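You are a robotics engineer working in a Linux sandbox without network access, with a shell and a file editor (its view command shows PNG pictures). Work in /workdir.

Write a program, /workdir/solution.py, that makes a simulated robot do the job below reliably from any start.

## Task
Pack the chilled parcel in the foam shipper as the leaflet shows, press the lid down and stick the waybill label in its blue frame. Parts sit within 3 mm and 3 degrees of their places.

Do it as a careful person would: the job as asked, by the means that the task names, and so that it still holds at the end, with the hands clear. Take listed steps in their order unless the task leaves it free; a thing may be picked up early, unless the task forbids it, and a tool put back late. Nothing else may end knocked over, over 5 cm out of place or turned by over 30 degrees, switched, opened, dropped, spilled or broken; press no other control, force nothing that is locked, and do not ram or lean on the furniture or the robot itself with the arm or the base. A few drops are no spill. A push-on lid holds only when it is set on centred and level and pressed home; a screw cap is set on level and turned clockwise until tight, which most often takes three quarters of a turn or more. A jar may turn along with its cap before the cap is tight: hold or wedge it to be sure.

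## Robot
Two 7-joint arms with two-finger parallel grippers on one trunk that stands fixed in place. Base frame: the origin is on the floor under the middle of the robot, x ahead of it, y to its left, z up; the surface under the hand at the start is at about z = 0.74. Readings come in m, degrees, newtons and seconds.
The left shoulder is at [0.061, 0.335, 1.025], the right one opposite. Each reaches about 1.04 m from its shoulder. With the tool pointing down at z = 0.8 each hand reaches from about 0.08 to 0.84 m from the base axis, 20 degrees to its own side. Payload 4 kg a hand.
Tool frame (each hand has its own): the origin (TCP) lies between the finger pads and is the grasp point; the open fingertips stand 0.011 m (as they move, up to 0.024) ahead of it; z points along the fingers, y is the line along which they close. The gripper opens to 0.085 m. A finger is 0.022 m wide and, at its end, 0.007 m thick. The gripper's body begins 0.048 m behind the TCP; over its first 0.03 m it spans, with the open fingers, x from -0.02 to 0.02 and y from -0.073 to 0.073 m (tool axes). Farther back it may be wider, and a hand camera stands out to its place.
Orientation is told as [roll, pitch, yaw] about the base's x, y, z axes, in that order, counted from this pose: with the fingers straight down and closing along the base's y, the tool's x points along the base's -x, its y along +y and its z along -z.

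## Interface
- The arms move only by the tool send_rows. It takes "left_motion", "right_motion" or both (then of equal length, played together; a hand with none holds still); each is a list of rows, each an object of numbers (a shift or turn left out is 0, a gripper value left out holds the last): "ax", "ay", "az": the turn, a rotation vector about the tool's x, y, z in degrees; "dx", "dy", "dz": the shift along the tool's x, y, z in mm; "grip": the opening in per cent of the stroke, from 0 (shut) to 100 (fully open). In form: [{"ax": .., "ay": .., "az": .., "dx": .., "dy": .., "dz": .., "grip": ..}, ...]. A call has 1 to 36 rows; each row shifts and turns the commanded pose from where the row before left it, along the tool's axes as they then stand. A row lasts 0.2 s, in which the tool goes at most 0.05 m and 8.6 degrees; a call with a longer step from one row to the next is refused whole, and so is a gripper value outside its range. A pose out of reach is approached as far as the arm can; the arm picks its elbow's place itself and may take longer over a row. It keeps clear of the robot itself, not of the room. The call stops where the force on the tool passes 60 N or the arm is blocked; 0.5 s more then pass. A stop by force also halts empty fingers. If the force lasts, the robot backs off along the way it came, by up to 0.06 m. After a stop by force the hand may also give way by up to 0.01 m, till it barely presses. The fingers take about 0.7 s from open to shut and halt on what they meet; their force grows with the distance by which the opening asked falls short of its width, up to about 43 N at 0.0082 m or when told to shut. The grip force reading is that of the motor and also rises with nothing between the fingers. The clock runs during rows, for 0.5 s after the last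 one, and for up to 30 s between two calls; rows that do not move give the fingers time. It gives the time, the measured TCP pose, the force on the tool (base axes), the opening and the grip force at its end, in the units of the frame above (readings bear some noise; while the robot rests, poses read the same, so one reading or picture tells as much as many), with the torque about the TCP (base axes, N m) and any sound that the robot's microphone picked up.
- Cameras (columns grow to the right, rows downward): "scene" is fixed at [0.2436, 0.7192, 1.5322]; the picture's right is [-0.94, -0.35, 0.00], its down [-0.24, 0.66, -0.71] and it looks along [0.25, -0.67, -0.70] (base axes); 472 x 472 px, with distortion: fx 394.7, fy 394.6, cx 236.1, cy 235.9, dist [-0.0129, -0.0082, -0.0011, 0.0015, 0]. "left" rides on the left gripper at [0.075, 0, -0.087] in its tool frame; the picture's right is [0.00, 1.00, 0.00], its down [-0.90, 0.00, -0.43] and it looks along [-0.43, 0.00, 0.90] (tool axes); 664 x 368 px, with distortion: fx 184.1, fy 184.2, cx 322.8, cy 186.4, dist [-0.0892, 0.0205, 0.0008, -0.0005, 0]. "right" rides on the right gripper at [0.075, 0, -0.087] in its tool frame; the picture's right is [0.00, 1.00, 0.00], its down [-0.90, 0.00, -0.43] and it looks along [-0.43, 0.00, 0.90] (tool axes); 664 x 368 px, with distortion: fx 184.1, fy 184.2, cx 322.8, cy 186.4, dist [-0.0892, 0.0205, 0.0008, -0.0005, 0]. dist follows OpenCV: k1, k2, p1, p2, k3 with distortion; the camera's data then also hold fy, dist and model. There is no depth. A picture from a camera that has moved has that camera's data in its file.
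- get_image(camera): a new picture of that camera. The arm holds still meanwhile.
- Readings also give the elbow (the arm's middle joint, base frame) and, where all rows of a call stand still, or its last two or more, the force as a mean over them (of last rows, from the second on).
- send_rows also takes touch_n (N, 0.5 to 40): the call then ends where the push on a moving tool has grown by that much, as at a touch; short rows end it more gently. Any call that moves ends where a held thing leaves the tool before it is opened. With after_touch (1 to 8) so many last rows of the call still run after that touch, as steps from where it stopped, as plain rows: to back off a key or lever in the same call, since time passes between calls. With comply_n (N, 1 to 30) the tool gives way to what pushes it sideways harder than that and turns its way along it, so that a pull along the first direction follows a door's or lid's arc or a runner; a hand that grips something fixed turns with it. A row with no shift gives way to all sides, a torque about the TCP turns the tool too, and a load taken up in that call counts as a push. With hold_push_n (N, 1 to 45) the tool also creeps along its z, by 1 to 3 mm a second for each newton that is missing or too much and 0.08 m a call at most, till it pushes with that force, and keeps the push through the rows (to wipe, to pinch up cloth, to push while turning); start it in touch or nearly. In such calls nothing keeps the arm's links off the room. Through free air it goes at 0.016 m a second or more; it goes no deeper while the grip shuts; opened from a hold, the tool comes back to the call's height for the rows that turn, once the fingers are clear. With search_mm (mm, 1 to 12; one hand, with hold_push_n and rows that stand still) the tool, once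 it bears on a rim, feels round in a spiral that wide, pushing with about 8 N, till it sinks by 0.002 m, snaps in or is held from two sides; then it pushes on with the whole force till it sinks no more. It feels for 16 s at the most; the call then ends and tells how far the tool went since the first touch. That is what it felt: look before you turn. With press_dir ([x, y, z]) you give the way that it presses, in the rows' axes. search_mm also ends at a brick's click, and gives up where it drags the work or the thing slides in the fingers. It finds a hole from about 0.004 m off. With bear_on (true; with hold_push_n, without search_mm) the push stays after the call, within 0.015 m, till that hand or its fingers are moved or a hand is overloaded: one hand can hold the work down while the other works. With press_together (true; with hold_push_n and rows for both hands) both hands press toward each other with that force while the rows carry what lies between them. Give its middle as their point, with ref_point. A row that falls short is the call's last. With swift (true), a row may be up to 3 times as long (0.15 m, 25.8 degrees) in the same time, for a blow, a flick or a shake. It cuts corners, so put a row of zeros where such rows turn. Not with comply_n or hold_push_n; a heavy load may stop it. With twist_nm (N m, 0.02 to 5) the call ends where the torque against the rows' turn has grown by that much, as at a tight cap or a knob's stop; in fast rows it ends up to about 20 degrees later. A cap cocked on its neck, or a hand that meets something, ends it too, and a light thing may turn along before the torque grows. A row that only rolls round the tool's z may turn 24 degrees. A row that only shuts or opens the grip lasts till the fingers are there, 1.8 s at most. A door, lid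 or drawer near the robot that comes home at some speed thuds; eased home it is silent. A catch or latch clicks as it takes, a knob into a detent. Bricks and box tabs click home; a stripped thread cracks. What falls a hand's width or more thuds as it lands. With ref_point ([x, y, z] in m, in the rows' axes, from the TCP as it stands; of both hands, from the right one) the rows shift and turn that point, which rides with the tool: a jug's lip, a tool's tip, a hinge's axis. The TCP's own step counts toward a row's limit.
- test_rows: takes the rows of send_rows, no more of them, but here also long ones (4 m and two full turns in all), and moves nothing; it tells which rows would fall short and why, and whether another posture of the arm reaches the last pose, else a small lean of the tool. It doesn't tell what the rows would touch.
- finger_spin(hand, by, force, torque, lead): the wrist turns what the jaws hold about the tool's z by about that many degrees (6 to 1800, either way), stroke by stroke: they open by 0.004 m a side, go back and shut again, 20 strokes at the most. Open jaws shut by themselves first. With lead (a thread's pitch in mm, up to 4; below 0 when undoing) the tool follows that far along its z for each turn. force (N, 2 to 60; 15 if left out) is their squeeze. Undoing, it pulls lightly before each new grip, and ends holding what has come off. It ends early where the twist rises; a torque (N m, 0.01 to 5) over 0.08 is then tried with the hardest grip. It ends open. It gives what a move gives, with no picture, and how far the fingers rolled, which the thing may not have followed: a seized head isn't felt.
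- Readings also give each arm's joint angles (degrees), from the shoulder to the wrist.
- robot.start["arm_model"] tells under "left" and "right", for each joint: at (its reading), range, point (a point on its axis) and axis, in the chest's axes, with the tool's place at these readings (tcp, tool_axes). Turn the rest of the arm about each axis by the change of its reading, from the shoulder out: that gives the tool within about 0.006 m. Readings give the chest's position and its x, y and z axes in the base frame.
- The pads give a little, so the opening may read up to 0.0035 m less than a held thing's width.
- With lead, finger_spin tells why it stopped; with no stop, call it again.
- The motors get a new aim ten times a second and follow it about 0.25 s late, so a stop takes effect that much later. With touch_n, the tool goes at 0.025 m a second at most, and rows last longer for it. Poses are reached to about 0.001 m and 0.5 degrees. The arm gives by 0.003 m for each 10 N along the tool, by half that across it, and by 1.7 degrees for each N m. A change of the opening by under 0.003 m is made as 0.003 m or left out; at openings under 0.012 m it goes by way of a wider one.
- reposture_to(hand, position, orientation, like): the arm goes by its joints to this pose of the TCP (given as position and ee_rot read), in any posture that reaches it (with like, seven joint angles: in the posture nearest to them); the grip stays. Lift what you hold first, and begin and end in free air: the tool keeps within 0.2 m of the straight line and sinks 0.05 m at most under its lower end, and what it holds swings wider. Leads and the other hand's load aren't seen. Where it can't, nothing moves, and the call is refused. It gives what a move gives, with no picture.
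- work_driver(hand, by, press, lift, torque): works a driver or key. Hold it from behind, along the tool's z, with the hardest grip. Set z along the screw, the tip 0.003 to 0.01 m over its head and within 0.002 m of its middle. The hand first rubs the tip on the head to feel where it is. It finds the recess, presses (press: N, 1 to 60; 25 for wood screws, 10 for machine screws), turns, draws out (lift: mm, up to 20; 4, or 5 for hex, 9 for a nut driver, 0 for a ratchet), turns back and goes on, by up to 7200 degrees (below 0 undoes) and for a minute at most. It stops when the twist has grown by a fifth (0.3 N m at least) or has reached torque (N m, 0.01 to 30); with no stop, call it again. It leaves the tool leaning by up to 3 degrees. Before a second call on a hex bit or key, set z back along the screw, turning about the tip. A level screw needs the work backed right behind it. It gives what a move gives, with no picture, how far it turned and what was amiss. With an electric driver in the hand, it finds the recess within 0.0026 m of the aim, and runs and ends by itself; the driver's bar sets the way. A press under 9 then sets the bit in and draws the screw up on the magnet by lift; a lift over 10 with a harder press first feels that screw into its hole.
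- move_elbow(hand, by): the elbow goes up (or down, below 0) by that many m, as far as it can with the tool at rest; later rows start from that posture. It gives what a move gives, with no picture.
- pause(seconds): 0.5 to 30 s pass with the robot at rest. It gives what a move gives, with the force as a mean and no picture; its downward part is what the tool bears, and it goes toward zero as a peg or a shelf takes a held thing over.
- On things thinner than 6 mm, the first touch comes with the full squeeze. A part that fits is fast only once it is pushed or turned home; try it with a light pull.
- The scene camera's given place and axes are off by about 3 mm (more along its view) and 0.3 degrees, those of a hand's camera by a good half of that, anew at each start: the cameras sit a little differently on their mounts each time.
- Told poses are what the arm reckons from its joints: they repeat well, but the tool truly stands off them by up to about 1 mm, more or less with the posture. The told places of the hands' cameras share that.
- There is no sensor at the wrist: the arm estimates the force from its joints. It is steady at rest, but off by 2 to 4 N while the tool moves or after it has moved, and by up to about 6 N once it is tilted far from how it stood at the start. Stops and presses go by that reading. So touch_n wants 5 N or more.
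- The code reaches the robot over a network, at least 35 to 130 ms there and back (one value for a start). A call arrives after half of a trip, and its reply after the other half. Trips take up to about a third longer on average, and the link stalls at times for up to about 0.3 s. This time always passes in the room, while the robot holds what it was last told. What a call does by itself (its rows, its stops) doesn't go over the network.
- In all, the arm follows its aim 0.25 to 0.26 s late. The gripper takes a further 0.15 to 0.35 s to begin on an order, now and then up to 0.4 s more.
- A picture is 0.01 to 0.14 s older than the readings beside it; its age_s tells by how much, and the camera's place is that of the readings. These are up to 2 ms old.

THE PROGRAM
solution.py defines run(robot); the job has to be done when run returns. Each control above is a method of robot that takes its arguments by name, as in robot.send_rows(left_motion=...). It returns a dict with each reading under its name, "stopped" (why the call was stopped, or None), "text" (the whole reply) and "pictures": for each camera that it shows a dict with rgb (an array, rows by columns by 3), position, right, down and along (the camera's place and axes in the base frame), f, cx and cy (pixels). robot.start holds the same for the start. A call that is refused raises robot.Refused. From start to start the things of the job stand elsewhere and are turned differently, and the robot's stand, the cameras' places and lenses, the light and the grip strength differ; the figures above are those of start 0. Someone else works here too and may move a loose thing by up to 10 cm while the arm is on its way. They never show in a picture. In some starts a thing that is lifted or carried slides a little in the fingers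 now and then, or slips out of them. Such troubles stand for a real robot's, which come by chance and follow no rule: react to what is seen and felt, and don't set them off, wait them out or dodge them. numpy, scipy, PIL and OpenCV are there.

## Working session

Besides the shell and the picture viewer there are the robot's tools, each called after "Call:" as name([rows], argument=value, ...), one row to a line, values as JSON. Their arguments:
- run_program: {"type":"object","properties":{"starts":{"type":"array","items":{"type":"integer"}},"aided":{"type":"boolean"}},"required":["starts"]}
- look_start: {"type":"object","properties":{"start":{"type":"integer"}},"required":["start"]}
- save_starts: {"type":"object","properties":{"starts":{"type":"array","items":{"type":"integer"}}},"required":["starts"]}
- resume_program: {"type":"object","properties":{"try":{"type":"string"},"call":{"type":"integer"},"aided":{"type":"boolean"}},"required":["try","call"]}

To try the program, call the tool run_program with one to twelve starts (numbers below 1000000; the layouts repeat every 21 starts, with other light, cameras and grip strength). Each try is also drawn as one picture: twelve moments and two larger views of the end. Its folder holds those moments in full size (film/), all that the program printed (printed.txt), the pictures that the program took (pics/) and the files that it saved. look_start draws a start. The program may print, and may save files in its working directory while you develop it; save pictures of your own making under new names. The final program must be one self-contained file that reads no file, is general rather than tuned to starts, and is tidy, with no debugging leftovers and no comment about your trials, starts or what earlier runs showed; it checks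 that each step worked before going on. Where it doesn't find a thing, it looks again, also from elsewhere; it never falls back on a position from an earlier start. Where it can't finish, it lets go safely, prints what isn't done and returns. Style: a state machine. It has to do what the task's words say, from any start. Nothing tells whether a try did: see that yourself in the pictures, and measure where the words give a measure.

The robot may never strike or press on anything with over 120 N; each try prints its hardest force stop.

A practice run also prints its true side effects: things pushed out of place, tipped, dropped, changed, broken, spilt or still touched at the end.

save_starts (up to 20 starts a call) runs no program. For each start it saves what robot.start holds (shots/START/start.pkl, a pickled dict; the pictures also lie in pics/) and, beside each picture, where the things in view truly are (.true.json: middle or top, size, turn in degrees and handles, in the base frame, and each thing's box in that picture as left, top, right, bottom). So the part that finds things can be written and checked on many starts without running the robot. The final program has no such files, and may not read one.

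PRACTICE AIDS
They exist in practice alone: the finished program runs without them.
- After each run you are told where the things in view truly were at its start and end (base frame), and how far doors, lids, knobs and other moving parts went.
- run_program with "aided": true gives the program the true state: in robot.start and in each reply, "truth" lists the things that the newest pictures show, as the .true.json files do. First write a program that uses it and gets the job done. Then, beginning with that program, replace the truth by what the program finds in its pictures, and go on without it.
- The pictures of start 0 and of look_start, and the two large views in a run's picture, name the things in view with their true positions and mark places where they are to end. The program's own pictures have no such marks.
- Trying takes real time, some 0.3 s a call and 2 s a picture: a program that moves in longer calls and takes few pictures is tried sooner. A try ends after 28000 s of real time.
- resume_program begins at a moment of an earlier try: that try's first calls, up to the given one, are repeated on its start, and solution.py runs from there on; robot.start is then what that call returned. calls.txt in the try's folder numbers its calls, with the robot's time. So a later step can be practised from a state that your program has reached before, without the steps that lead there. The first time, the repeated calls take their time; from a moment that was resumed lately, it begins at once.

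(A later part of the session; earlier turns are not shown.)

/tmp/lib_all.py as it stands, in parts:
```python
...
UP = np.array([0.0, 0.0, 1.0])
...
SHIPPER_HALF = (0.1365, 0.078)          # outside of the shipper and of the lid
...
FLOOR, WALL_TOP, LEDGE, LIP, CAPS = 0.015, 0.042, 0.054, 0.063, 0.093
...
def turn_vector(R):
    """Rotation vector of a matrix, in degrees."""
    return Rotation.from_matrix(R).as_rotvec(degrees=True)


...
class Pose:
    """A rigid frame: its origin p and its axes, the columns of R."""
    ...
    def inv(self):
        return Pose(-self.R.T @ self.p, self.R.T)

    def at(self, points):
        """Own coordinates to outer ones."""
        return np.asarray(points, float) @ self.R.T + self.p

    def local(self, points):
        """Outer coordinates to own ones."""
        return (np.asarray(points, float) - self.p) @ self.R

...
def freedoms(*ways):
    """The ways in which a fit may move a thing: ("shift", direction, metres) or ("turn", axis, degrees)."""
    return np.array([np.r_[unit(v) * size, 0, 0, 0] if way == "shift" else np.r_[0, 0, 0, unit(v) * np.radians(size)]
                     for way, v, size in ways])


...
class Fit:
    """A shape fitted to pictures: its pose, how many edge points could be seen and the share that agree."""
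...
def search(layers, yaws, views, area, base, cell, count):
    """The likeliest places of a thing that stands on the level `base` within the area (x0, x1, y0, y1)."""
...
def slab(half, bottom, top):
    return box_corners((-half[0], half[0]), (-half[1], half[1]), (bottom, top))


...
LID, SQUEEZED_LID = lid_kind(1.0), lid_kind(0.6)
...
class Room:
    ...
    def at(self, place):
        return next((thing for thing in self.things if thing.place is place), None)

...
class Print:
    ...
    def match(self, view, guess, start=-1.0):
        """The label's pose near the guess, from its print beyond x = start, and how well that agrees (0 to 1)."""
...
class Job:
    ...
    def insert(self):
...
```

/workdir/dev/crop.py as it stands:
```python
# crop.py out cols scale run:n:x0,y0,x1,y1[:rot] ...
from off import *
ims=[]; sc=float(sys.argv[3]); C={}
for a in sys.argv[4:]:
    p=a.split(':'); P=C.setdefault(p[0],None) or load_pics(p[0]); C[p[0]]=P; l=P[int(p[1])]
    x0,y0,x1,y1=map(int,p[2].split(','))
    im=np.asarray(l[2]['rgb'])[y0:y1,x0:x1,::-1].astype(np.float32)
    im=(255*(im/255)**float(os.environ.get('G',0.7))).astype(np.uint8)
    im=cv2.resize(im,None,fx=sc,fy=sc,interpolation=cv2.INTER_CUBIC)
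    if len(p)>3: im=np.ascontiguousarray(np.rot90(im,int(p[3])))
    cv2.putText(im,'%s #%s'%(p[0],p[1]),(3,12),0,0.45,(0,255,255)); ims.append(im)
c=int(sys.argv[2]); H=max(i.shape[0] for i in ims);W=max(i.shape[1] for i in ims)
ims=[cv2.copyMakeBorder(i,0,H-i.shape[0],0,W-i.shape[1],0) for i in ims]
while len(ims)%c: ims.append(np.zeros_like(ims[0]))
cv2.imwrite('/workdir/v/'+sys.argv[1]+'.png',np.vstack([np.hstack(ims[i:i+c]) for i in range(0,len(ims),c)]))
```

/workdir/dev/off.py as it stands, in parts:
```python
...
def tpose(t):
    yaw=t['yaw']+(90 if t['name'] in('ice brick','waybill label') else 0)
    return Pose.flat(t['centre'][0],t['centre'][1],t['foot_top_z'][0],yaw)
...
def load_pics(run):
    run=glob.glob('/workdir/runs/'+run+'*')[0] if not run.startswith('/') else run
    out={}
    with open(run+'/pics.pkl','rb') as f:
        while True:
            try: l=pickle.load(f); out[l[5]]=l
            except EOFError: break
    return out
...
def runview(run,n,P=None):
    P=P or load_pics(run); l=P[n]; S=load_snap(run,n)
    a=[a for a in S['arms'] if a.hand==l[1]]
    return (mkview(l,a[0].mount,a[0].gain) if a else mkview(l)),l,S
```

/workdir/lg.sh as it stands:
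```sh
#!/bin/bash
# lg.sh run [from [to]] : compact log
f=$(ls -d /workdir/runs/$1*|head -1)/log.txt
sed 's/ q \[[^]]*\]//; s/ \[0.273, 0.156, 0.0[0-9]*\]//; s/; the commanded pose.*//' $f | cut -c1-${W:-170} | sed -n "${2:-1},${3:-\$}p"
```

```bash
cd /workdir/dev && cat > /tmp/a.py <<'E'
import sys; sys.path.insert(0,'/workdir/dev')
from off import *
run='025_start22'; P=load_pics(run)
F6=freedoms(("shift",(1,0,0),0.01),("shift",(0,1,0),0.01),("shift",UP,0.02),("turn",UP,5),("turn",(1,0,0),6),("turn",(0,1,0),6))
for ns in ((362,369,372),(391,398,401),(447,)):
    vs=[runview(run,n,P)[0] for n in ns]
    T={t['name']:t for t in P[ns[0]][4]}; sh=tpose(T['foam shipper']); print(T['foam lid']); print(T['foam shipper'])
    f=Fit(LID.shape,sh@Pose((0,0,LEDGE)),vs,F6,reaches=(8,4,2,2)); rel=sh.inv()@f.pose
    print(ns,f.share,rel.p*1000,turn_vector(rel.R),'centre',rel.at([0,0,.037])*1000)
    print(np.round(rel.at(slab(SHIPPER_HALF,0,0))[::2]*1000,1).tolist())
    for t in P[ns[0]][4]:
        if t['name'] in('ice brick','honey bottle','chilli sauce bottle','long divider','short divider'): print('  ',t['name'],np.round(sh.local(t['centre'])*1000,1),t['tilt'],t['foot_top_z'])
E
python3 /tmp/a.py; python3 crop.py a 3 3 025_start22:366:150,130,350,330 025_start22:395:150,130,350,330 025_start22:352:330,100,530,300
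```

```text
{'name': 'foam lid', 'centre': [0.441, -0.017, 0.836], 'size': [0.273, 0.156, 0.074], 'yaw': -1.0, 'tilt': 4, 'foot_top_z': [0.794, 0.879]}
{'name': 'foam shipper', 'centre': [0.442, -0.021, 0.771], 'size': [0.273, 0.156, 0.063], 'yaw': 179.0, 'tilt': 0, 'foot_top_z': [0.74, 0.803]}
(362, 369, 372) 0.9943946188340808 [ 0.8389 -1.7903 58.8922] [ 3.9591 -0.3829 -0.434 ] centre [ 0.5822 -4.3439 95.8031]
[[-136.2, -78.5, 52.6], [-135.1, 77.1, 63.4], [136.8, -80.7, 54.4], [137.9, 75.0, 65.2]]
   long divider [ 0.  0. 37.] 0 [0.755, 0.799]
   short divider [-30.    2.5  62. ] 23 [0.758, 0.845]
   short divider [30.   0.5 37. ] 0 [0.755, 0.799]
   chilli sauce bottle [60.5 30.1 54. ] 0 [0.755, 0.833]
   honey bottle [ 0.5 30.  54. ] 0 [0.755, 0.833]
   chilli sauce bottle [ 60.5 -30.9  54. ] 0 [0.755, 0.833]
   chilli sauce bottle [-59.5 -30.   54. ] 0 [0.755, 0.833]
   honey bottle [  0.5 -31.   54. ] 0 [0.755, 0.833]
   chilli sauce bottle [-60.5  28.9  54. ] 0 [0.755, 0.833]
   ice brick [-107.5   29.1   49. ] 0 [0.755, 0.823]
   ice brick [-106.5  -30.9   49. ] 0 [0.755, 0.823]
   ice brick [108.6 -31.1  49. ] 0 [0.755, 0.823]
   ice brick [107.5  31.9  49. ] 0 [0.755, 0.823]
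{'name': 'foam lid', 'centre': [0.443, -0.02, 0.837], 'size': [0.273, 0.156, 0.074], 'yaw': -1.0, 'tilt': 3, 'foot_top_z': [0.795, 0.879]}
{'name': 'foam shipper', 'centre': [0.442, -0.021, 0.771], 'size': [0.273, 0.156, 0.063], 'yaw': 179.0, 'tilt': 0, 'foot_top_z': [0.74, 0.803]}
(391, 398, 401) 1.0 [-0.5973  1.2668 59.4601] [ 3.3533 -0.2082 -0.0851] centre [-0.7333 -0.8973 96.3965]
[[-137.2, -76.4, 54.4], [-137.0, 79.4, 63.5], [135.8, -76.8, 55.4], [136.0, 78.9, 64.5]]
   long divider [ 0.  0. 37.] 0 [0.755, 0.799]
   short divider [-31.    2.5  62. ] 23 [0.758, 0.845]
   short divider [30.   0.5 37. ] 0 [0.755, 0.799]
   chilli sauce bottle [60.5 31.1 54. ] 0 [0.755, 0.833]
   honey bottle [ 0.5 30.  54. ] 0 [0.755, 0.833]
   chilli sauce bottle [ 60.5 -30.9  54. ] 0 [0.755, 0.833]
   chilli sauce bottle [-59.5 -30.   54. ] 0 [0.755, 0.833]
   honey bottle [  0.5 -31.   54. ] 0 [0.755, 0.833]
   chilli sauce bottle [-60.5  28.9  54. ] 0 [0.755, 0.833]
   ice brick [107.5  31.9  49. ] 0 [0.755, 0.823]
{'name': 'foam lid', 'centre': [0.444, -0.021, 0.838], 'size': [0.273, 0.156, 0.074], 'yaw': -1.0, 'tilt': 3, 'foot_top_z': [0.796, 0.879]}
{'name': 'foam shipper', 'centre': [0.442, -0.021, 0.771], 'size': [0.273, 0.156, 0.063], 'yaw': 179.0, 'tilt': 0, 'foot_top_z': [0.74, 0.803]}
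(447,) 0.935361216730038 [-0.9987  2.2309 60.1237] [ 2.7566 -0.6198  0.1992] centre [-1.3957  0.4508 97.0787]
[[-137.2, -76.1, 54.9], [-137.8, 79.7, 62.4], [135.8, -75.2, 57.9], [135.2, 80.6, 65.4]]
   long divider [ 0.  0. 37.] 0 [0.755, 0.799]
   short divider [-31.    2.5  62. ] 23 [0.758, 0.845]
   short divider [30.   0.5 37. ] 0 [0.755, 0.799]
   chilli sauce bottle [60.5 31.1 54. ] 0 [0.755, 0.833]
   honey bottle [ 0.5 30.  54. ] 0 [0.755, 0.833]
   chilli sauce bottle [ 60.5 -30.9  54. ] 0 [0.755, 0.833]
   chilli sauce bottle [-59.5 -30.   54. ] 0 [0.755, 0.833]
   honey bottle [  0.5 -31.   54. ] 0 [0.755, 0.833]
   chilli sauce bottle [-60.5  28.9  54. ] 0 [0.755, 0.833]
   ice brick [107.5  31.9  49. ] 0 [0.755, 0.823]
```

View /workdir/v/a.png

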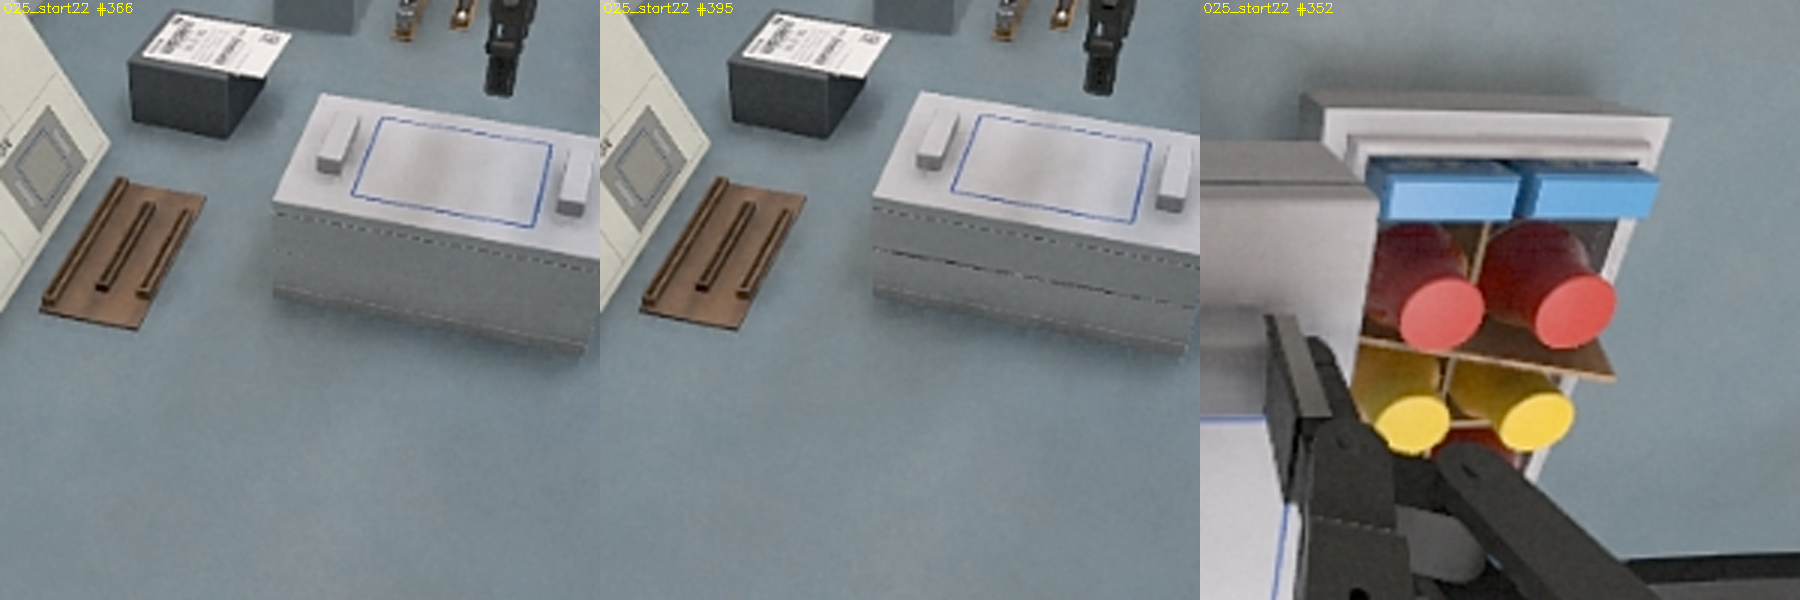

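```bash
cd /workdir && W=190 ./lg.sh 025_start22 50 150 | grep -v "fit\[calib"
```

```text
  #47 t61.6 send_ l n4 [0.7561, 0.0318, 0.8039] F [1.0, 0.2, -0.5] w 0.0028 28.3 
== carry #47 t61.6 
  #49 t65.8 send_ l n17 [0.4377, -0.0188, 0.8951] F [0.6, 2.1, -0.7] w 0.0028 28.5 
  #50 pic left | true-believed tool [0.4, -0.8, -1.1] yaw -0.2 tilt 0 | shipper [0.5, -0.3] -0.2
     fit[check_hold] share 1.00 n35 shift [0.0, -0.3, 1.9] turn 0.3
     fit[check_hold] share 1.00 n35 shift [1.1, -0.3, 6.1] turn 2.5
     fit[check_hold] share 1.00 n37 shift [2.2, -0.3, 9.8] turn 4.4
     fit[sight_shipper] share 1.00 n162 shift [-0.2, -0.2, 0.0] turn 0.0
== insert #50 t65.8 
  #51 t68.8 send_ l n11 [0.4373, -0.019, 0.8484] F [0.8, 2.7, 2.0] w 0.0028 27.9 
  #52 t69.8 send_ l n2 [0.4384, -0.0187, 0.8481] F [-0.2, 2.0, 2.2] w 0.0028 28.0 
  #53 t74.7 send_ l n23 [0.4383, -0.0191, 0.7933] F [-0.2, 0.9, 2.3] w 0.0028 27.6 stopped in row 22 (left hand): the force on the tool changed by as much as was asked
== let_go #53 t74.7 
  #54 t75.7 send_ l n1 [0.4383, -0.019, 0.7933] F [-0.3, 0.7, 1.4] w 0.0139 0.1 
  #55 t77.9 send_ l n8 [0.4379, -0.0189, 0.8957] F [1.7, 0.6, -0.6] w 0.0139 0.1 
  #56 t79.7 send_ l n1 [0.4379, -0.0189, 0.8954] F [1.7, 0.7, -0.6] w 0.0853 0.0 
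== inspect #56 t79.7 
  #57 pic left | true-believed box [-0.4, -0.2, 0.0] yaw -0.2 tilt 0 | shipper [0.6, -0.2] -0.2
     fit[sight_shipper] share 1.00 n200 shift [-0.2, 0.2, 0.0] turn 0.0
     fit[inspect] share 1.00 n94 shift [0.0, 0.1, -0.1] turn 0.1
== choose #57 t79.7 
== approach #57 t79.7 short divider left pitch 0 lean 0 depth 30 cost 2
  #59 t83.9 send_ l n16 [0.6871, 0.0604, 0.8316] F [1.1, 0.4, 0.8] w 0.0205 0.2 
  #60 pic left | true-believed base [-0.1, -0.4, 0.0] yaw 0.3 tilt 0 | shipper [0.8, -0.3] -0.2
     fit[locate] share 0.92 n64 shift [-0.0, -0.1, 0.0] turn 0.5
== take #60 t83.9 
  #61 t85.0 send_ l n2 [0.6866, 0.0598, 0.8188] F [0.0, 0.7, 1.0] w 0.0205 0.0 
  #62 t87.4 send_ l n9 [0.687, 0.0598, 0.7833] F [1.3, 1.3, 0.7] w 0.0205 0.0 
  #63 t88.6 send_ l n1 [0.687, 0.0597, 0.7833] F [1.2, 1.4, 0.7] w 0.0028 28.1 
  #64 t90.0 send_ l n4 [0.6869, 0.0599, 0.8043] F [0.8, 1.5, -1.0] w 0.0028 28.0 
== carry #64 t90.0 
  #66 t93.0 send_ l n11 [0.41, 0.011, 0.8935] F [1.0, 0.9, 1.0] w 0.0028 27.8 
  #67 pic left | true-believed tool [-0.3, -0.3, 0.2] yaw -0.3 tilt 0 | shipper [0.8, -0.3] -0.2
     fit[check_hold] share 1.00 n31 shift [-0.5, -0.1, 0.5] turn 0.5
     fit[check_hold] share 1.00 n33 shift [1.4, -0.1, 3.4] turn 1.8
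     fit[check_hold] share 1.00 n33 shift [2.9, -0.1, 5.9] turn 3.6
     fit[sight_shipper] share 1.00 n204 shift [0.0, 0.2, 0.0] turn 0.0
== insert #67 t93.0 
  #68 t95.9 send_ l n11 [0.4106, 0.011, 0.8463] F [1.4, 0.2, 3.1] w 0.0028 28.2 
  #69 t100.7 send_ l n23 [0.4102, 0.0107, 0.7924] F [0.3, 0.8, 2.7] w 0.0028 27.9 stopped in row 21 (left hand): the force on the tool changed by as much as was asked
== let_go #69 t100.7 
  #70 t101.9 send_ l n1 [0.4103, 0.0106, 0.7925] F [0.6, 0.4, 1.8] w 0.0139 0.1 
  #71 t104.1 send_ l n8 [0.4107, 0.0111, 0.8951] F [0.4, 0.4, -0.4] w 0.0139 0.1 
  #72 t105.7 send_ l n1 [0.4107, 0.0111, 0.8949] F [0.5, 0.2, -0.2] w 0.0853 0.1 
== inspect #72 t105.7 
  #73 pic left | true-believed box [-0.2, -1.0, 0.0] yaw -0.2 tilt 0 | shipper [0.7, -0.5] -0.2
     fit[sight_shipper] share 1.00 n212 shift [-0.0, -0.2, 0.0] turn 0.1
     fit[inspect] share 1.00 n64 shift [-0.3, -1.0, -0.5] turn 0.1
== choose #73 t105.7 
== approach #73 t105.7 short divider left pitch 12 lean 0 depth 30 cost 4
  #75 t108.8 send_ l n10 [0.7254, 0.0619, 0.8318] F [-0.1, 0.4, 0.6] w 0.0205 0.0 
  #76 pic left | true-believed base [-0.0, -0.6, 0.0] yaw -0.1 tilt 0 | shipper [0.8, -0.4] -0.3
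     fit[locate] share 0.98 n64 shift [0.1, -0.0, 0.0] turn 0.1
== take #76 t108.8 
  #77 t110.1 send_ l n2 [0.7251, 0.0623, 0.8186] F [-0.5, 1.9, 0.5] w 0.0205 0.0 
  #78 t112.5 send_ l n9 [0.7252, 0.0619, 0.7841] F [1.8, 1.5, 1.0] w 0.0205 0.1 
  #79 t113.9 send_ l n1 [0.7252, 0.0619, 0.7842] F [1.6, 1.5, 1.1] w 0.0028 28.3 
  #80 t115.3 send_ l n4 [0.7256, 0.0618, 0.804] F [1.2, 1.2, -0.7] w 0.0028 28.0 
== carry #80 t115.3 
  #82 t116.8 send_ l n10 [0.7148, 0.0593, 0.894] F [-0.3, 0.5, -1.8] w 0.0 24.5 stopped in row 4 (left hand): the held thing left the tool
!! setback the left arm was stopped on its way
== recover #82 t116.8 
  #83 t118.2 send_ l n1 [0.7148, 0.0591, 0.8939] F [0.2, 0.8, -1.7] w 0.0201 0.1 
  #84 t119.4 send_ l n3 [0.7142, 0.059, 0.9506] F [0.4, 0.4, -0.4] w 0.0201 0.1 
  #85 t120.8 send_ l n1 [0.7143, 0.0592, 0.9506] F [0.6, -0.4, 0.1] w 0.0849 0.0 
     truth short divider [0.725, 0.029, 0.767] yaw -90.0 tilt 0 [0.745, 0.789] [0.118, 0.003, 0.044]
     truth short divider [0.41, -0.019, 0.777] yaw -91.0 tilt 0 [0.755, 0.799] [0.118, 0.003, 0.044]
  #86 pic scene | true-believed base [-0.1, -1.5, 0.0] yaw -0.2 tilt 0 | shipper [0.8, -0.4] -0.3
== seek #86 t120.8 
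  #88 t122.6 send_ l n5 [0.6819, 0.1434, 1.0001] F [1.4, 1.7, -1.4] w 0.0849 0.0 
     truth short divider [0.725, 0.029, 0.767] yaw -90.0 tilt 0 [0.745, 0.789] [0.118, 0.003, 0.044]
     truth short divider [0.41, -0.019, 0.777] yaw -91.0 tilt 0 [0.755, 0.799] [0.118, 0.003, 0.044]
  #89 pic left | true-believed base [-0.1, -1.5, 0.0] yaw -0.2 tilt 0 | shipper [0.8, -0.4] -0.3
  #91 t126.1 send_ l n13 [0.6128, -0.0124, 1.0001] F [1.0, 1.9, -0.3] w 0.0849 0.1 
     truth short divider [0.725, 0.029, 0.767] yaw -90.0 tilt 0 [0.745, 0.789] [0.118, 0.003, 0.044]
     truth short divider [0.41, -0.019, 0.777] yaw -91.0 tilt 0 [0.755, 0.799] [0.118, 0.003, 0.044]
  #92 pic left | true-believed base [-0.1, -1.5, 0.0] yaw -0.2 tilt 0 | shipper [0.8, -0.4] -0.3
     fit[locate] share 0.55 n128 shift [0.9, -0.6, 0.0] turn 0.5
== choose #92 t126.1 
== survey #92 t126.1 
  #94 t129.5 send_ l n12 [0.4189, 0.4497, 1.0199] F [0.7, 0.3, 0.0] w 0.0849 0.0 
  #96 t132.8 send_ r n13 [0.4698, -0.4902, 1.0303] F [-1.1, -1.8, 0.4] w 0.0853 0.0 
  #97 pic right
  #99 t135.2 send_ r n7 [0.4694, -0.2494, 1.0298] F [1.9, -4.8, 0.4] w 0.0853 0.0 
  #100 pic right
  #102 t138.6 send_ r n13 [0.4885, -0.1099, 1.0295] F [0.0, -3.5, 1.0] w 0.0853 0.2 
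  #103 pic right
  #105 t141.2 send_ r n9 [0.4201, -0.4505, 1.0193] F [-0.3, 0.0, -1.1] w 0.0853 0.0 
  #107 t144.5 send_ l n13 [0.4699, 0.4896, 1.0299] F [-0.3, 0.8, -0.1] w 0.0849 0.0 
  #108 pic left
  #110 t146.7 send_ l n7 [0.4698, 0.2494, 1.0295] F [1.5, 1.5, 2.0] w 0.0849 0.0 
  #111 pic left
  #113 t150.2 send_ l n13 [0.4901, 0.11, 1.0299] F [0.0, 2.3, -0.7] w 0.0849 0.1 
  #114 pic left
== take_stock #114 t150.2 
== choose #114 t150.2 
== approach #114 t150.2 short divider left pitch 0 lean 3 depth 30 cost 4
  #116 t156.4 send_ l n15 [0.7209, 0.0623, 0.8306] F [0.1, 1.9, 2.2] w 0.0195 0.1 
  #117 pic left | true-believed base [2.1, -2.8, 0.0] yaw -0.4 tilt 0 | shipper [0.8, -0.4] -0.3
     fit[locate] share 0.89 n64 shift [2.1, 2.6, 0.0] turn 0.6
== take #117 t156.4 
```

```bash
cd /workdir && n=$(grep -n "== approach" runs/025_start31/log.txt | head -1 | cut -d: -f1); W=190 ./lg.sh 025_start31 $n $((n+50))
```

```text
== approach #40 t46.2 long divider right pitch 12 lean 6 depth 30 cost 10
  #42 t53.7 send_ l n14 [0.42, 0.4503, 1.0207] F [-0.8, -0.5, -1.4] w 0.0851 0.0 
  #44 t57.8 send_ r n17 [0.7586, -0.072, 0.8333] F [-1.0, 0.1, 2.2] w 0.0196 0.0 
  #45 pic right | true-believed base [-0.4, -0.1, 0.0] yaw -0.1 tilt 0 | shipper [-0.5, 0.6] -0.4
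     fit[locate] share 0.93 n82 shift [0.9, -0.3, 0.0] turn 0.2
== take #45 t57.8 
  #46 t58.8 send_ r n2 [0.7599, -0.072, 0.8205] F [-1.1, 1.1, 0.5] w 0.0196 0.1 
  #47 t61.2 send_ r n9 [0.7596, -0.0722, 0.7852] F [0.0, -1.0, 0.8] w 0.0196 0.0 
  #48 t62.6 send_ r n1 [0.7597, -0.0721, 0.7854] F [0.5, -0.8, 0.8] w 0.0028 19.3 
  #49 t63.9 send_ r n4 [0.7574, -0.0721, 0.806] F [-0.6, -0.6, 1.7] w 0.0028 18.9 
== carry #49 t63.9 
  #51 t68.0 send_ r n17 [0.4186, -0.0773, 0.8951] F [0.2, -2.0, -0.1] w 0.0028 19.0 
  #52 pic right | true-believed tool [-3.6, 0.1, 22.6] yaw -0.4 tilt 1 | shipper [-0.5, 0.6] -0.4
     fit[check_hold] share 1.00 n37 shift [-6.1, 0.9, 8.4] turn 5.3
     fit[check_hold] share 1.00 n37 shift [-5.3, 0.9, 13.7] turn 2.9
     fit[check_hold] share 1.00 n37 shift [-4.3, 0.9, 18.6] turn 0.6
     fit[sight_shipper] share 1.00 n163 shift [0.2, 0.3, 0.0] turn 0.0
== insert #52 t68.0 
  #53 t69.1 send_ r n2 [0.4184, -0.0762, 0.8953] F [-0.6, -0.6, 2.4] w 0.0028 19.6 
  #54 t71.5 send_ r n9 [0.4186, -0.0764, 0.8575] F [-1.2, -1.4, 0.8] w 0.0028 19.1 
  #55 t74.0 send_ r n23 [0.418, -0.0756, 0.8315] F [-0.4, -0.9, 3.9] w 0.0028 19.2 stopped in row 10 (right hand): the force on the tool changed by as much as was asked
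!! setback the long divider doesn't go in
== recover #55 t74.0 
  #56 t75.3 send_ r n4 [0.4187, -0.0766, 0.9055] F [-0.6, 1.5, 2.7] w 0.0028 19.1 
== carry #56 t75.3 
  #58 t76.4 send_ r n2 [0.4205, -0.0778, 0.9045] F [-0.7, 1.1, 2.8] w 0.0028 19.3 
  #59 pic right | true-believed tool [1.2, -0.8, 13.7] yaw -0.5 tilt 9 | shipper [1.2, -0.7] 0.5
     fit[check_hold] share 1.00 n37 shift [1.2, 0.0, 1.1] turn 1.3
     fit[check_hold] share 0.92 n37 shift [-0.5, 0.0, 6.6] turn 1.6
     fit[check_hold] share 0.92 n39 shift [-1.1, 0.0, 12.1] turn 2.8
     fit[sight_shipper] share 1.00 n154 shift [2.0, -0.6, 0.0] turn 0.3
== insert #59 t76.4 
  #60 t79.2 send_ r n11 [0.4215, -0.0788, 0.8579] F [-0.2, -2.0, 1.4] w 0.0028 19.2 
  #61 t80.2 send_ r n2 [0.4222, -0.0777, 0.8581] F [-0.6, -1.6, 1.8] w 0.0028 19.2 
  #62 t81.2 send_ r n2 [0.4214, -0.0774, 0.858] F [-0.7, -1.4, 0.8] w 0.0028 19.3 
  #63 t83.7 send_ r n23 [0.4207, -0.0775, 0.832] F [-2.7, -2.4, 0.7] w 0.0028 18.9 stopped in row 10 (right hand): the force on the tool changed by as much as was asked
!! setback the long divider doesn't go in
== recover #63 t83.7 
  #64 t85.1 send_ r n4 [0.4217, -0.0772, 0.9053] F [-0.2, 0.4, 1.3] w 0.0028 18.7 
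== carry #64 t85.1 
  #66 t86.1 send_ r n2 [0.4222, -0.0775, 0.9051] F [-0.1, 0.0, 1.3] w 0.0028 19.0 
  #67 pic right | true-believed tool [1.6, -0.5, 14.3] yaw 0.0 tilt 9 | shipper [0.2, -0.1] 0.2
     fit[check_hold] share 1.00 n37 shift [1.4, 0.1, 1.1] turn 1.4
     fit[check_hold] share 1.00 n37 shift [2.3, 0.1, 5.8] turn 3.6
     fit[check_hold] share 0.92 n38 shift [-0.9, 0.0, 12.1] turn 2.9
     fit[sight_shipper] share 1.00 n155 shift [0.7, -0.4, 0.0] turn 0.2
== insert #67 t86.1 
  #68 t89.0 send_ r n11 [0.4226, -0.0779, 0.8575] F [-0.9, 0.4, 1.7] w 0.0028 18.9 
  #69 t90.0 send_ r n2 [0.4228, -0.0777, 0.8578] F [-0.7, 0.5, 1.8] w 0.0028 19.7 
  #70 t90.9 send_ r n2 [0.4218, -0.0782, 0.858] F [0.0, 0.1, 0.4] w 0.0028 18.8 
  #71 t91.9 send_ r n2 [0.4219, -0.0782, 0.858] F [0.0, 0.4, 0.3] w 0.0028 19.3 
```

```bash
cd /workdir && W=190 ./lg.sh 025_start22 151 245 | grep -v "fit\[calib"
```

```text
  #118 t157.5 send_ l n2 [0.7231, 0.0652, 0.8177] F [0.8, 1.1, 1.0] w 0.0195 0.0 
  #119 t160.0 send_ l n9 [0.7227, 0.0649, 0.7826] F [1.8, -0.3, 2.2] w 0.0195 0.1 
  #120 t161.2 send_ l n1 [0.7227, 0.0649, 0.7827] F [1.8, -0.4, 2.4] w 0.0028 27.5 
  #121 t162.6 send_ l n4 [0.7223, 0.065, 0.8029] F [1.8, 1.4, -0.7] w 0.0028 27.7 
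== carry #121 t162.6 
  #123 t165.8 send_ l n11 [0.4705, 0.011, 0.8934] F [1.8, 0.8, -0.8] w 0.0028 28.0 
  #124 pic left | true-believed tool [5.1, 0.0, -1.3] yaw -0.2 tilt 0 | shipper [0.8, -0.4] -0.3
     fit[check_hold] share 0.90 n31 shift [-0.1, 0.2, -0.0] turn 0.1
     fit[check_hold] share 0.91 n33 shift [1.4, 0.2, 2.3] turn 2.0
     fit[check_hold] share 0.91 n33 shift [2.8, 0.2, 5.1] turn 4.2
     fit[sight_shipper] share 0.99 n205 shift [-0.1, -0.5, 0.0] turn 0.0
== insert #124 t165.8 
  #125 t168.8 send_ l n11 [0.4708, 0.0103, 0.8466] F [-0.4, 1.0, 1.6] w 0.0028 27.9 
  #126 t172.5 send_ l n23 [0.472, 0.0092, 0.8037] F [-0.3, 2.4, 4.7] w 0.0028 27.8 stopped in row 16 (left hand): the force on the tool changed by as much as was asked
== let_go #126 t172.5 
  #127 t174.9 send_ l n1 [0.472, 0.0087, 0.8046] F [0.9, -0.1, 0.9] w 0.0139 0.1 
  #128 t176.9 send_ l n7 [0.4712, 0.0093, 0.8936] F [-0.7, 0.4, 0.6] w 0.0139 0.1 
  #129 t178.7 send_ l n1 [0.4712, 0.0093, 0.8933] F [-0.7, 0.4, 0.4] w 0.0853 0.1 
== inspect #129 t178.7 
  #130 pic left | true-believed box [0.9, -3.4, 25.0] yaw -0.3 tilt 23 | shipper [0.9, -1.8] -0.3
     fit[sight_shipper] share 1.00 n212 shift [1.2, -1.4, 0.0] turn 0.0
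     fit[inspect] share 0.94 n64 shift [0.3, -0.6, 3.2] turn 0.1
== choose #130 t178.7 
== approach #130 t178.7 honey bottle right pitch 0 lean 0 depth 19 cost 2
  #132 t182.2 send_ l n13 [0.4163, 0.4487, 1.0227] F [2.2, 0.5, 1.2] w 0.0853 0.1 
  #133 t183.2 send_ l n2 [0.4202, 0.4496, 1.02] F [0.6, 0.8, 1.6] w 0.0853 0.0 
  #135 t186.4 send_ r n12 [0.6564, -0.1156, 0.859] F [1.1, -1.9, 0.1] w 0.0552 0.2 
  #136 pic right | true-believed base [-0.2, -0.3, 0.0] yaw 0.0 tilt 0 | shipper [-0.3, -0.5] -0.3
== take #136 t186.4 
  #137 t187.5 send_ r n2 [0.6559, -0.1169, 0.8464] F [1.7, -2.3, 0.4] w 0.0552 0.0 
  #138 t189.3 send_ r n6 [0.6558, -0.1168, 0.8216] F [0.8, -1.6, 0.4] w 0.0552 0.0 
  #139 t190.3 send_ r n2 [0.6575, -0.1164, 0.8225] F [0.1, -0.1, 2.9] w 0.0552 0.0 
  #140 t191.3 send_ r n2 [0.6575, -0.1175, 0.8224] F [-0.1, -1.2, 3.9] w 0.0552 0.0 
  #141 t192.7 send_ r n1 [0.6576, -0.1176, 0.8225] F [-0.1, -1.6, 4.4] w 0.0357 32.9 
  #142 t194.3 send_ r n4 [0.6579, -0.1175, 0.8428] F [-0.9, -3.2, 0.3] w 0.0 19.7 stopped in row 4 (right hand): the held thing left the tool
== carry #142 t194.3 
  #144 t197.6 send_ r n13 [0.4403, -0.0515, 0.9373] F [-0.3, -2.5, 1.8] w 0.0 19.9 
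!! setback the honey bottle has slipped out
== recover #144 t197.6 
  #145 t199.2 send_ r n1 [0.4406, -0.0511, 0.9374] F [0.1, -3.2, 1.1] w 0.0555 0.1 
  #146 t200.2 send_ r n2 [0.4404, -0.0512, 0.9575] F [0.3, -2.5, 0.4] w 0.0555 0.0 
  #147 t201.6 send_ r n1 [0.4404, -0.0512, 0.9575] F [0.5, -2.6, 0.4] w 0.0853 0.1 
     truth honey bottle [0.658, -0.117, 0.779] yaw 1.0 tilt 0 [0.74, 0.818] [0.052, 0.052, 0.078]
     truth honey bottle [0.44, -0.34, 0.779] yaw -113.0 tilt 0 [0.74, 0.818] [0.052, 0.052, 0.078]
  #148 pic scene | true-believed base [0.0, 0.4, 0.0] yaw 0.0 tilt 0 | shipper [-0.3, -0.5] -0.3
== seek #148 t201.6 
  #150 t203.9 send_ r n7 [0.6064, -0.2258, 0.9998] F [-0.6, -1.6, 0.1] w 0.0853 0.1 
     truth honey bottle [0.658, -0.117, 0.779] yaw 1.0 tilt 0 [0.74, 0.818] [0.052, 0.052, 0.078]
     truth honey bottle [0.44, -0.34, 0.779] yaw -113.0 tilt 0 [0.74, 0.818] [0.052, 0.052, 0.078]
  #151 pic right | true-believed base [0.0, 0.4, 0.0] yaw 0.0 tilt 0 | shipper [-0.3, -0.5] -0.3
  #153 t207.3 send_ r n13 [0.5495, -0.066, 0.9997] F [0.3, -5.1, 1.6] w 0.0853 0.1 
     truth honey bottle [0.658, -0.117, 0.779] yaw 1.0 tilt 0 [0.74, 0.818] [0.052, 0.052, 0.078]
     truth honey bottle [0.44, -0.34, 0.779] yaw -113.0 tilt 0 [0.74, 0.818] [0.052, 0.052, 0.078]
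  #154 pic right | true-believed base [0.0, 0.4, 0.0] yaw 0.0 tilt 0 | shipper [-0.3, -0.5] -0.3
== choose #154 t207.3 
== approach #154 t207.3 honey bottle right pitch 0 lean 0 depth 19 cost 0
  #156 t210.7 send_ r n12 [0.6583, -0.1172, 0.8586] F [1.1, -2.0, 2.2] w 0.0552 0.1 
  #157 pic right | true-believed base [-0.4, -0.1, 0.0] yaw 0.0 tilt 0 | shipper [-0.3, -0.5] -0.3
== take #157 t210.7 
  #158 t211.8 send_ r n2 [0.6578, -0.1174, 0.8466] F [0.1, -2.5, 1.3] w 0.0552 0.2 
  #159 t213.6 send_ r n6 [0.6585, -0.1182, 0.8215] F [0.5, -3.3, 1.5] w 0.0552 0.1 
  #160 t214.7 send_ r n2 [0.6582, -0.1172, 0.8232] F [0.7, -3.8, 0.9] w 0.0552 0.0 
  #161 t216.4 send_ r n1 [0.6583, -0.1174, 0.8232] F [0.7, -3.3, 0.9] w 0.0357 32.2 
  #162 t217.8 send_ r n4 [0.6582, -0.1165, 0.8434] F [-1.2, -3.4, -2.2] w 0.0357 32.3 
== carry #162 t217.8 
  #164 t221.1 send_ r n13 [0.4412, -0.0506, 0.9377] F [0.6, -1.9, -1.3] w 0.0357 32.3 
  #165 pic right | true-believed tool [0.7, -0.3, -0.5] yaw 0.0 tilt 0 | shipper [-0.3, -0.5] -0.3
     fit[check_hold] share 1.00 n40 shift [-0.9, 0.1, 0.3] turn 0.8
     fit[check_hold] share 1.00 n40 shift [-0.8, 0.1, 0.4] turn 0.6
     fit[check_hold] share 1.00 n40 shift [-0.7, 0.1, 0.6] turn 0.4
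     fit[sight_shipper] share 1.00 n189 shift [0.4, 0.0, 0.0] turn 0.0
== insert #165 t221.1 
  #166 t224.1 send_ r n11 [0.4413, -0.0506, 0.8906] F [0.3, -1.8, -0.5] w 0.0357 32.4 
  #167 t227.1 send_ r n23 [0.4411, -0.0502, 0.8567] F [-0.5, -2.6, 0.6] w 0.0357 32.6 stopped in row 12 (right hand): the force on the tool changed by as much as was asked
!! setback the honey bottle doesn't go in
== recover #167 t227.1 
  #168 t228.5 send_ r n4 [0.4415, -0.0509, 0.9383] F [-0.4, -1.1, -1.0] w 0.0357 33.1 
== carry #168 t228.5 
  #170 t229.6 send_ r n2 [0.442, -0.0522, 0.9377] F [-2.2, -1.9, -0.9] w 0.0357 32.4 
  #171 pic right | true-believed tool [0.0, 0.1, -0.5] yaw 0.0 tilt 0 | shipper [0.4, -0.5] -0.3
     fit[check_hold] share 1.00 n40 shift [-0.8, 0.3, 0.2] turn 0.8
     fit[check_hold] share 1.00 n40 shift [-0.7, 0.3, 0.4] turn 0.6
     fit[check_hold] share 1.00 n40 shift [-0.5, 0.3, 0.6] turn 0.3
     fit[sight_shipper] share 1.00 n189 shift [0.2, -0.0, 0.0] turn 0.1
== insert #171 t229.6 
  #172 t232.6 send_ r n11 [0.4414, -0.0515, 0.8905] F [3.0, -2.5, -0.1] w 0.0357 32.5 
  #173 t235.6 send_ r n23 [0.4416, -0.0512, 0.8559] F [1.2, -1.2, -0.4] w 0.0357 31.9 stopped in row 12 (right hand): the force on the tool changed by as much as was asked
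!! setback the honey bottle doesn't go in
== recover #173 t235.6 
  #174 t237.0 send_ r n4 [0.4412, -0.0516, 0.9384] F [-0.1, -1.6, -0.3] w 0.0357 32.5 
== carry #174 t237.0 
  #176 t238.1 send_ r n2 [0.4412, -0.0516, 0.9385] F [-0.2, -1.7, -0.4] w 0.0357 32.2 
  #177 pic right | true-believed tool [0.7, -0.1, 0.3] yaw 0.0 tilt 0 | shipper [0.2, -0.5] -0.3
     fit[check_hold] share 0.95 n40 shift [-0.6, 0.1, 0.3] turn 0.6
     fit[check_hold] share 0.95 n40 shift [-0.5, 0.0, 0.5] turn 0.3
```

```bash
cd /workdir/dev && cat > ev3.py <<'E'
# disturbance events: slides in hand, slip-outs, things moved
import sys,glob,re,numpy as np
for d in sum([sorted(glob.glob('/workdir/runs/%s*'%r),key=lambda d:int(d.split('start')[1])) for r in sys.argv[1:]],[]):
    try: L=open(d+'/log.txt').read().split('\n')
    except: continue
    ev=[];what='';st='';seen=False;picks=0
    for l in L:
        m=re.match(r'== (\w+) #\d+ t\S+ ?(.*)',l)
        if m:
            st=m[1]
            if st=='approach': what=m[2].split(' left')[0].split(' right')[0][:9]; seen=False
            if st=='take': picks+=1
        m=re.search(r'true-believed tool (\[.*?\]) yaw (\S+) tilt (\d+)',l)
        if m and not seen:
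            v=np.array(eval(m[1]))
            if np.linalg.norm(v)>3.5 or int(m[3])>2: ev.append('%s slid %s t%s'%(what,m[1],m[3])); seen=True
        m=re.search(r'true-believed base (\[.*?\]) yaw (\S+) tilt (\d+)',l)
        if m and st=='approach' and np.linalg.norm(eval(m[1]))>8 and not seen: ev.append('%s MOVED %s t%s'%(what,m[1],m[3])); seen=True
        m=re.search(r'shipper (\[.*?\]) (\S+)$',l)
        if m and np.linalg.norm(eval(m[1]))>8 and not any('SHIP' in e for e in ev): ev.append('SHIPPER %s in %s %s'%(m[1],st,what))
        if 'left the tool' in l and re.search(r'w 0\.0 ',l): ev.append('%s OUT in %s z%s'%(what,st,re.search(r'\[\S+ \S+ (\S+)\]',l)[1]))
    print(d.split('/')[-1],picks,'; '.join(ev)[:330])
E
python3 ev3.py 007 008 009 025
```

```text
008_start0 1 SHIPPER [-15.9, 38.7] in approach long divi
008_start3 3 
009_start0 15 SHIPPER [-14.9, 37.5] in approach long divi
009_start3 14 SHIPPER [21.0, 1.6] in inspect lid
009_start5 15 ice brick OUT in carry z0.9244; ice brick slid [-0.8, 0.2, 6.7] t1; lid slid [0.4, -3.2, 7.8] t1; SHIPPER [-21.4, -148.1] in press_lid lid
009_start8 14 
009_start12 14 ice brick MOVED [30.3, -13.4, 0.0] t0; SHIPPER [24.9, -7.6] in inspect lid
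009_start19 0 
025_start21 15 honey bot MOVED [-29.8, 66.4, 0.0] t0; honey bot slid [-0.4, 0.5, 5.6] t0; chilli sa slid [0.5, 0.8, 5.7] t0; lid slid [-0.5, -0.7, 4.0] t2
025_start22 18 short div OUT in carry z0.894; short div slid [5.1, 0.0, -1.3] t0; honey bot OUT in take z0.8428; chilli sa slid [0.2, -0.1, 5.2] t0; lid slid [0.7, 1.5, -4.0] t3; lid slid [0.9, 1.5, -5.3] t2
025_start27 14 lid slid [1.4, 0.4, -5.1] t0
025_start29 0 
025_start30 15 
025_start31 1 long divi slid [-3.6, 0.1, 22.6] t1
025_start32 14 SHIPPER [-54.9, 54.6] in carry lid
025_start33 14 lid slid [0.4, -0.7, 0.6] t10
025_start35 14 
025_start37 14 SHIPPER [-50.1, 59.0] in carry lid
025_start39 8 chilli sa MOVED [19.5, -86.5, 0.0] t0
025_start40 14 
```

```bash
cd /workdir && n=$(grep -n "== approach.*lid" runs/025_start33/log.txt | head -1 | cut -d: -f1); W=175 ./lg.sh 025_start33 $((n+8)) $((n+125)) | grep -v "^== *$" | awk '/== press_label/{p=1} /== finish/{p=0} !p'
```

```text
  #278 t435.1 send_ l n2 [0.7756, 0.376, 0.8262] F [2.7, -0.3, 7.3] w 0.0432 26.7 
  #279 t436.5 send_ l n4 [0.775, 0.3772, 0.8412] F [0.9, -0.2, 0.2] w 0.0424 24.1 
== carry #279 t436.5 
  #281 t441.0 send_ l n17 [0.4331, 0.1826, 0.9427] F [1.2, -0.3, 0.5] w 0.0424 24.8 
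  #282 pic left | true-believed tool [-0.0, -0.0, 0.4] yaw 0.2 tilt 1 | shipper [0.1, -0.7] -0.5
     fit[check_hold] share 0.99 n151 shift [0.6, -0.5, -0.3] turn 0.1
     fit[check_hold] share 0.99 n151 shift [0.6, -0.5, -0.3] turn 0.1
     fit[check_hold] share 0.99 n151 shift [0.6, -0.5, -0.3] turn 0.1
     fit[sight_shipper] share 0.53 n117 shift [-0.0, -0.0, 0.0] turn 0.1
== seek_shipper #282 t441.0 
  #284 t443.2 send_ l n6 [0.3861, 0.0012, 1.0005] F [0.9, 1.0, 0.1] w 0.0424 24.3 
  #285 pic left | true-believed tool [0.4, -0.7, 0.6] yaw 0.6 tilt 10 | shipper [0.1, -0.7] -0.5
  #287 t446.7 send_ l n13 [0.4826, 0.1416, 1.0] F [1.0, -1.0, -0.4] w 0.0424 24.0 
  #288 pic left | true-believed tool [0.0, -0.4, 0.1] yaw 0.4 tilt 10 | shipper [0.1, -0.7] -0.5
== carry #288 t446.7 
  #290 t450.1 send_ l n11 [0.4331, 0.1826, 0.943] F [1.6, -0.9, 0.3] w 0.0424 24.1 
  #291 pic left | true-believed tool [0.1, -0.6, 0.7] yaw -0.2 tilt 1 | shipper [-0.1, -0.8] -0.5
     fit[check_hold] share 0.99 n151 shift [0.6, -0.5, -0.4] turn 0.1
     fit[check_hold] share 0.99 n151 shift [0.6, -0.5, -0.3] turn 0.1
     fit[check_hold] share 0.99 n151 shift [0.6, -0.5, -0.3] turn 0.2
     fit[sight_shipper] share 0.55 n116 shift [0.1, -0.2, 0.0] turn 0.1
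== set_lid #291 t450.1 
  #292 t452.1 send_ l n6 [0.4039, 0.045, 0.9432] F [1.4, 0.0, 0.6] w 0.0424 24.5 
  #293 t453.8 send_ l n5 [0.4034, 0.0454, 0.9283] F [0.8, -0.5, 1.3] w 0.0424 24.8 
  #294 t455.2 send_ l n4 [0.4035, 0.045, 0.9211] F [1.4, -0.5, 1.7] w 0.0424 24.2 
== let_go #294 t455.2 
  #295 t456.9 send_ l n1 [0.4035, 0.045, 0.9212] F [1.4, -0.6, 2.1] w 0.0852 0.1 
  #296 t458.5 send_ l n5 [0.4038, 0.0447, 0.9283] F [0.4, -0.8, 1.4] w 0.0852 0.0 
  #297 t459.4 send_ l n1 [0.4039, 0.0446, 0.9285] F [0.3, -0.8, 1.4] w 0.0852 0.0 
== inspect_lid #297 t459.4 
  #298 t460.8 send_ l n4 [0.4747, 0.0298, 0.9499] F [0.6, 0.6, 1.4] w 0.0852 0.0 
  #299 pic left | true-believed box [1.1, 0.9, -0.0] yaw -0.6 tilt 0 | shipper [-0.2, -0.6] -0.6
     fit[inspect_lid] share 0.97 n263 shift [-1.3, 0.2, -0.7] turn 0.2
     fit[sight_shipper] share 1.00 n263 shift [-0.9, 0.2, 0.0] turn 0.2
== choose #299 t460.8 
== press_lid #299 t460.8 
  #301 t463.0 send_ l n3 [0.5036, 0.0231, 0.9036] F [0.9, 0.0, 1.0] w 0.0 22.2 
  #302 t464.8 send_ l n6 [0.5024, 0.0232, 0.876] F [0.6, 0.8, 1.4] w 0.0 22.3 
  #303 t467.4 send_ l n10 [0.5047, 0.0213, 0.8619] F [-3.8, 3.4, 34.6] w 0.0 19.0 
  #304 t469.1 send_ l n5 [0.5029, 0.0229, 0.8885] F [1.5, -0.5, -0.4] w 0.0 22.0 
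  #305 t470.7 send_ l n5 [0.5622, 0.0109, 0.8755] F [1.1, -0.5, 2.4] w 0.0 22.6 
  #306 t473.3 send_ l n10 [0.5641, 0.0095, 0.8671] F [-0.2, 1.3, 17.8] w 0.0 18.5 
  #307 t474.8 send_ l n4 [0.5621, 0.0101, 0.897] F [0.2, -0.4, 0.4] w 0.0 22.2 
  #308 t477.0 send_ l n8 [0.444, 0.0373, 0.8759] F [0.7, 0.3, 1.3] w 0.0 22.3 
  #309 t479.6 send_ l n10 [0.4455, 0.0359, 0.8635] F [-1.3, 2.2, 18.0] w 0.0 18.9 
  #310 t481.3 send_ l n5 [0.4444, 0.0372, 0.9007] F [0.2, -0.2, -0.2] w 0.0 21.9 
== inspect_lid #310 t481.3 
  #311 t482.5 send_ l n3 [0.475, 0.031, 0.95] F [0.3, 0.0, -0.2] w 0.0852 0.1 
  #312 pic left | label-lid [281.0, -275.0, -16.0] yaw -2.0 tilt 0 z [0.815, 0.816] lid tilt 0
     fit[inspect_lid] share 0.95 n265 shift [0.4, 0.1, -0.8] turn 0.3
     fit[sight_shipper] share 1.00 n265 shift [0.9, 0.1, 0.0] turn 0.0
== choose #312 t482.5 
== sight_label #312 t482.5 
  #314 t485.9 send_ l n11 [0.4213, 0.4501, 1.0202] F [1.0, 0.3, 1.4] w 0.0852 0.1 
  #316 t488.9 send_ r n11 [0.6979, -0.225, 0.875] F [-0.1, 0.5, -1.2] w 0.0852 0.0 
  #317 pic right | label-lid [281.0, -275.0, -16.0] yaw -2.0 tilt 0 z [0.815, 0.816] lid tilt 0
== pinch_label #317 t488.9 
  #319 t495.7 send_ r n25 [0.6867, -0.2234, 0.8216] F [-1.8, -0.8, 1.5] w 0.028 0.1 
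  #320 t497.7 send_ r n6 [0.7157, -0.2312, 0.8218] F [-2.2, -1.7, 0.1] w 0.028 0.0 
  #321 t499.2 send_ r n1 [0.7171, -0.2322, 0.8269] F [-3.2, -1.3, 4.9] w 0.0004 21.3 
  #322 t501.4 send_ r n8 [0.7157, -0.2318, 0.8522] F [-1.4, -0.5, -0.7] w 0.0004 21.7 
  #323 t504.3 send_ r n11 [0.687, -0.2234, 0.9913] F [-0.8, -1.3, -0.3] w 0.0004 21.9 
== lay_label #323 t504.3 
  #325 t506.7 send_ r n8 [0.5148, 0.0215, 1.0244] F [-2.2, -1.3, 1.6] w 0.0004 20.9 
  #327 t511.7 send_ l n21 [0.6039, 0.1284, 0.909] F [0.3, -0.1, 0.1] w 0.0852 0.1 
  #328 pic left | label-lid [57.5, -0.4, 139.0] yaw 1.0 tilt 55 z [0.919, 1.021] lid tilt 0
     fit[sight_shipper] share 0.91 n312 shift [0.3, -0.3, 0.0] turn 0.1
  #329 t516.4 send_ r n19 [0.4475, 0.0355, 0.882] F [1.2, -0.7, 1.2] w 0.0004 21.9 
  #330 pic left | label-lid [8.5, -1.2, 33.0] yaw 1.0 tilt 0 z [0.85, 0.878] lid tilt 0
     fit[sight_shipper] share 0.76 n312 shift [-0.3, 0.0, 0.0] turn 0.0
label 0.9808261394500732 [ 3.6 -0.6  0. ] 0.0
  #331 pic right | label-lid [8.2, -0.2, 33.0] yaw 1.0 tilt 0 z [0.85, 0.878] lid tilt 0
own 0.9551874399185181 [ 2.4 -0.4  0. ] 0.2
  #332 t520.9 send_ r n17 [0.5158, 0.0213, 1.0] F [-2.4, -1.9, -1.6] w 0.0004 20.5 
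  #333 t525.2 send_ r n18 [0.4452, 0.0363, 0.8856] F [2.5, -4.3, 6.6] w 0.0008 21.9 
  #334 pic left | label-lid [8.2, -0.2, 31.0] yaw 0.0 tilt 2 z [0.851, 0.881] lid tilt 2
     fit[sight_shipper] share 0.54 n312 shift [-0.6, -1.0, 0.0] turn 0.4
label 0.9684748649597168 [ 2.6 -1.6  0. ] -0.2
  #335 pic right | label-lid [8.2, -0.2, 31.0] yaw 0.0 tilt 2 z [0.851, 0.881] lid tilt 2
own 0.9216639995574951 [ 4.6 -1.6  0. ] 0.0
  #336 t529.7 send_ r n17 [0.5117, 0.0238, 0.9955] F [-0.6, -1.2, -0.9] w 0.0004 21.5 
  #337 t533.9 send_ r n18 [0.4417, 0.0401, 0.8873] F [-2.8, -2.0, 12.6] w 0.0004 21.3 
  #338 pic left | label-lid [10.4, -0.7, 29.0] yaw 0.0 tilt 6 z [0.844, 0.883] lid tilt 8
     fit[sight_shipper] share 0.37 n312 shift [1.5, 1.8, 0.0] turn 0.8
label 0.9480210542678833 [-2.6  3.6  0. ] 0.2
  #339 pic right | label-lid [10.2, 0.2, 29.0] yaw 0.0 tilt 7 z [0.844, 0.882] lid tilt 8
own 0.7447057962417603 [-12.6   5.1   0. ] 0.2
  #340 t538.4 send_ r n17 [0.5091, 0.0261, 0.9958] F [-1.4, -1.3, 0.6] w 0.0004 21.3 
  #341 t542.6 send_ r n18 [0.4422, 0.0366, 0.8843] F [-0.9, -1.6, 4.5] w 0.0004 21.2 
  #342 pic left | label-lid [5.3, -0.9, 31.0] yaw 0.0 tilt 2 z [0.849, 0.879] lid tilt 2
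     fit[sight_shipper] share 0.58 n312 shift [0.0, -0.2, 0.0] turn 0.3
label 0.9792978763580322 [-0.4  0.4  0. ] -0.5
  #343 pic right | label-lid [5.3, -0.9, 31.0] yaw 0.0 tilt 2 z [0.849, 0.88] lid tilt 2
own 0.9165891408920288 [-3.6  0.6  0. ] -0.2
== release_label #343 t542.6 
  #344 t544.9 send_ r n1 [0.4416, 0.0368, 0.8843] F [-1.1, 0.5, 2.2] w 0.0116 0.1 
  #345 t547.6 send_ r n10 [0.4124, 0.0425, 0.9077] F [-1.1, -1.1, -0.5] w 0.012 0.1 
  #346 t549.0 send_ r n4 [0.4123, 0.0419, 0.9684] F [-0.4, -1.1, -1.2] w 0.012 0.0 
  #347 pic left | label-lid [-48.1, -0.3, 74.0] yaw 0.0 tilt 54 z [0.859, 0.959] lid tilt 2
label 0.08801204711198807 [-18.1 -18.9   0. ] 0.2
== choose #347 t549.0 
```

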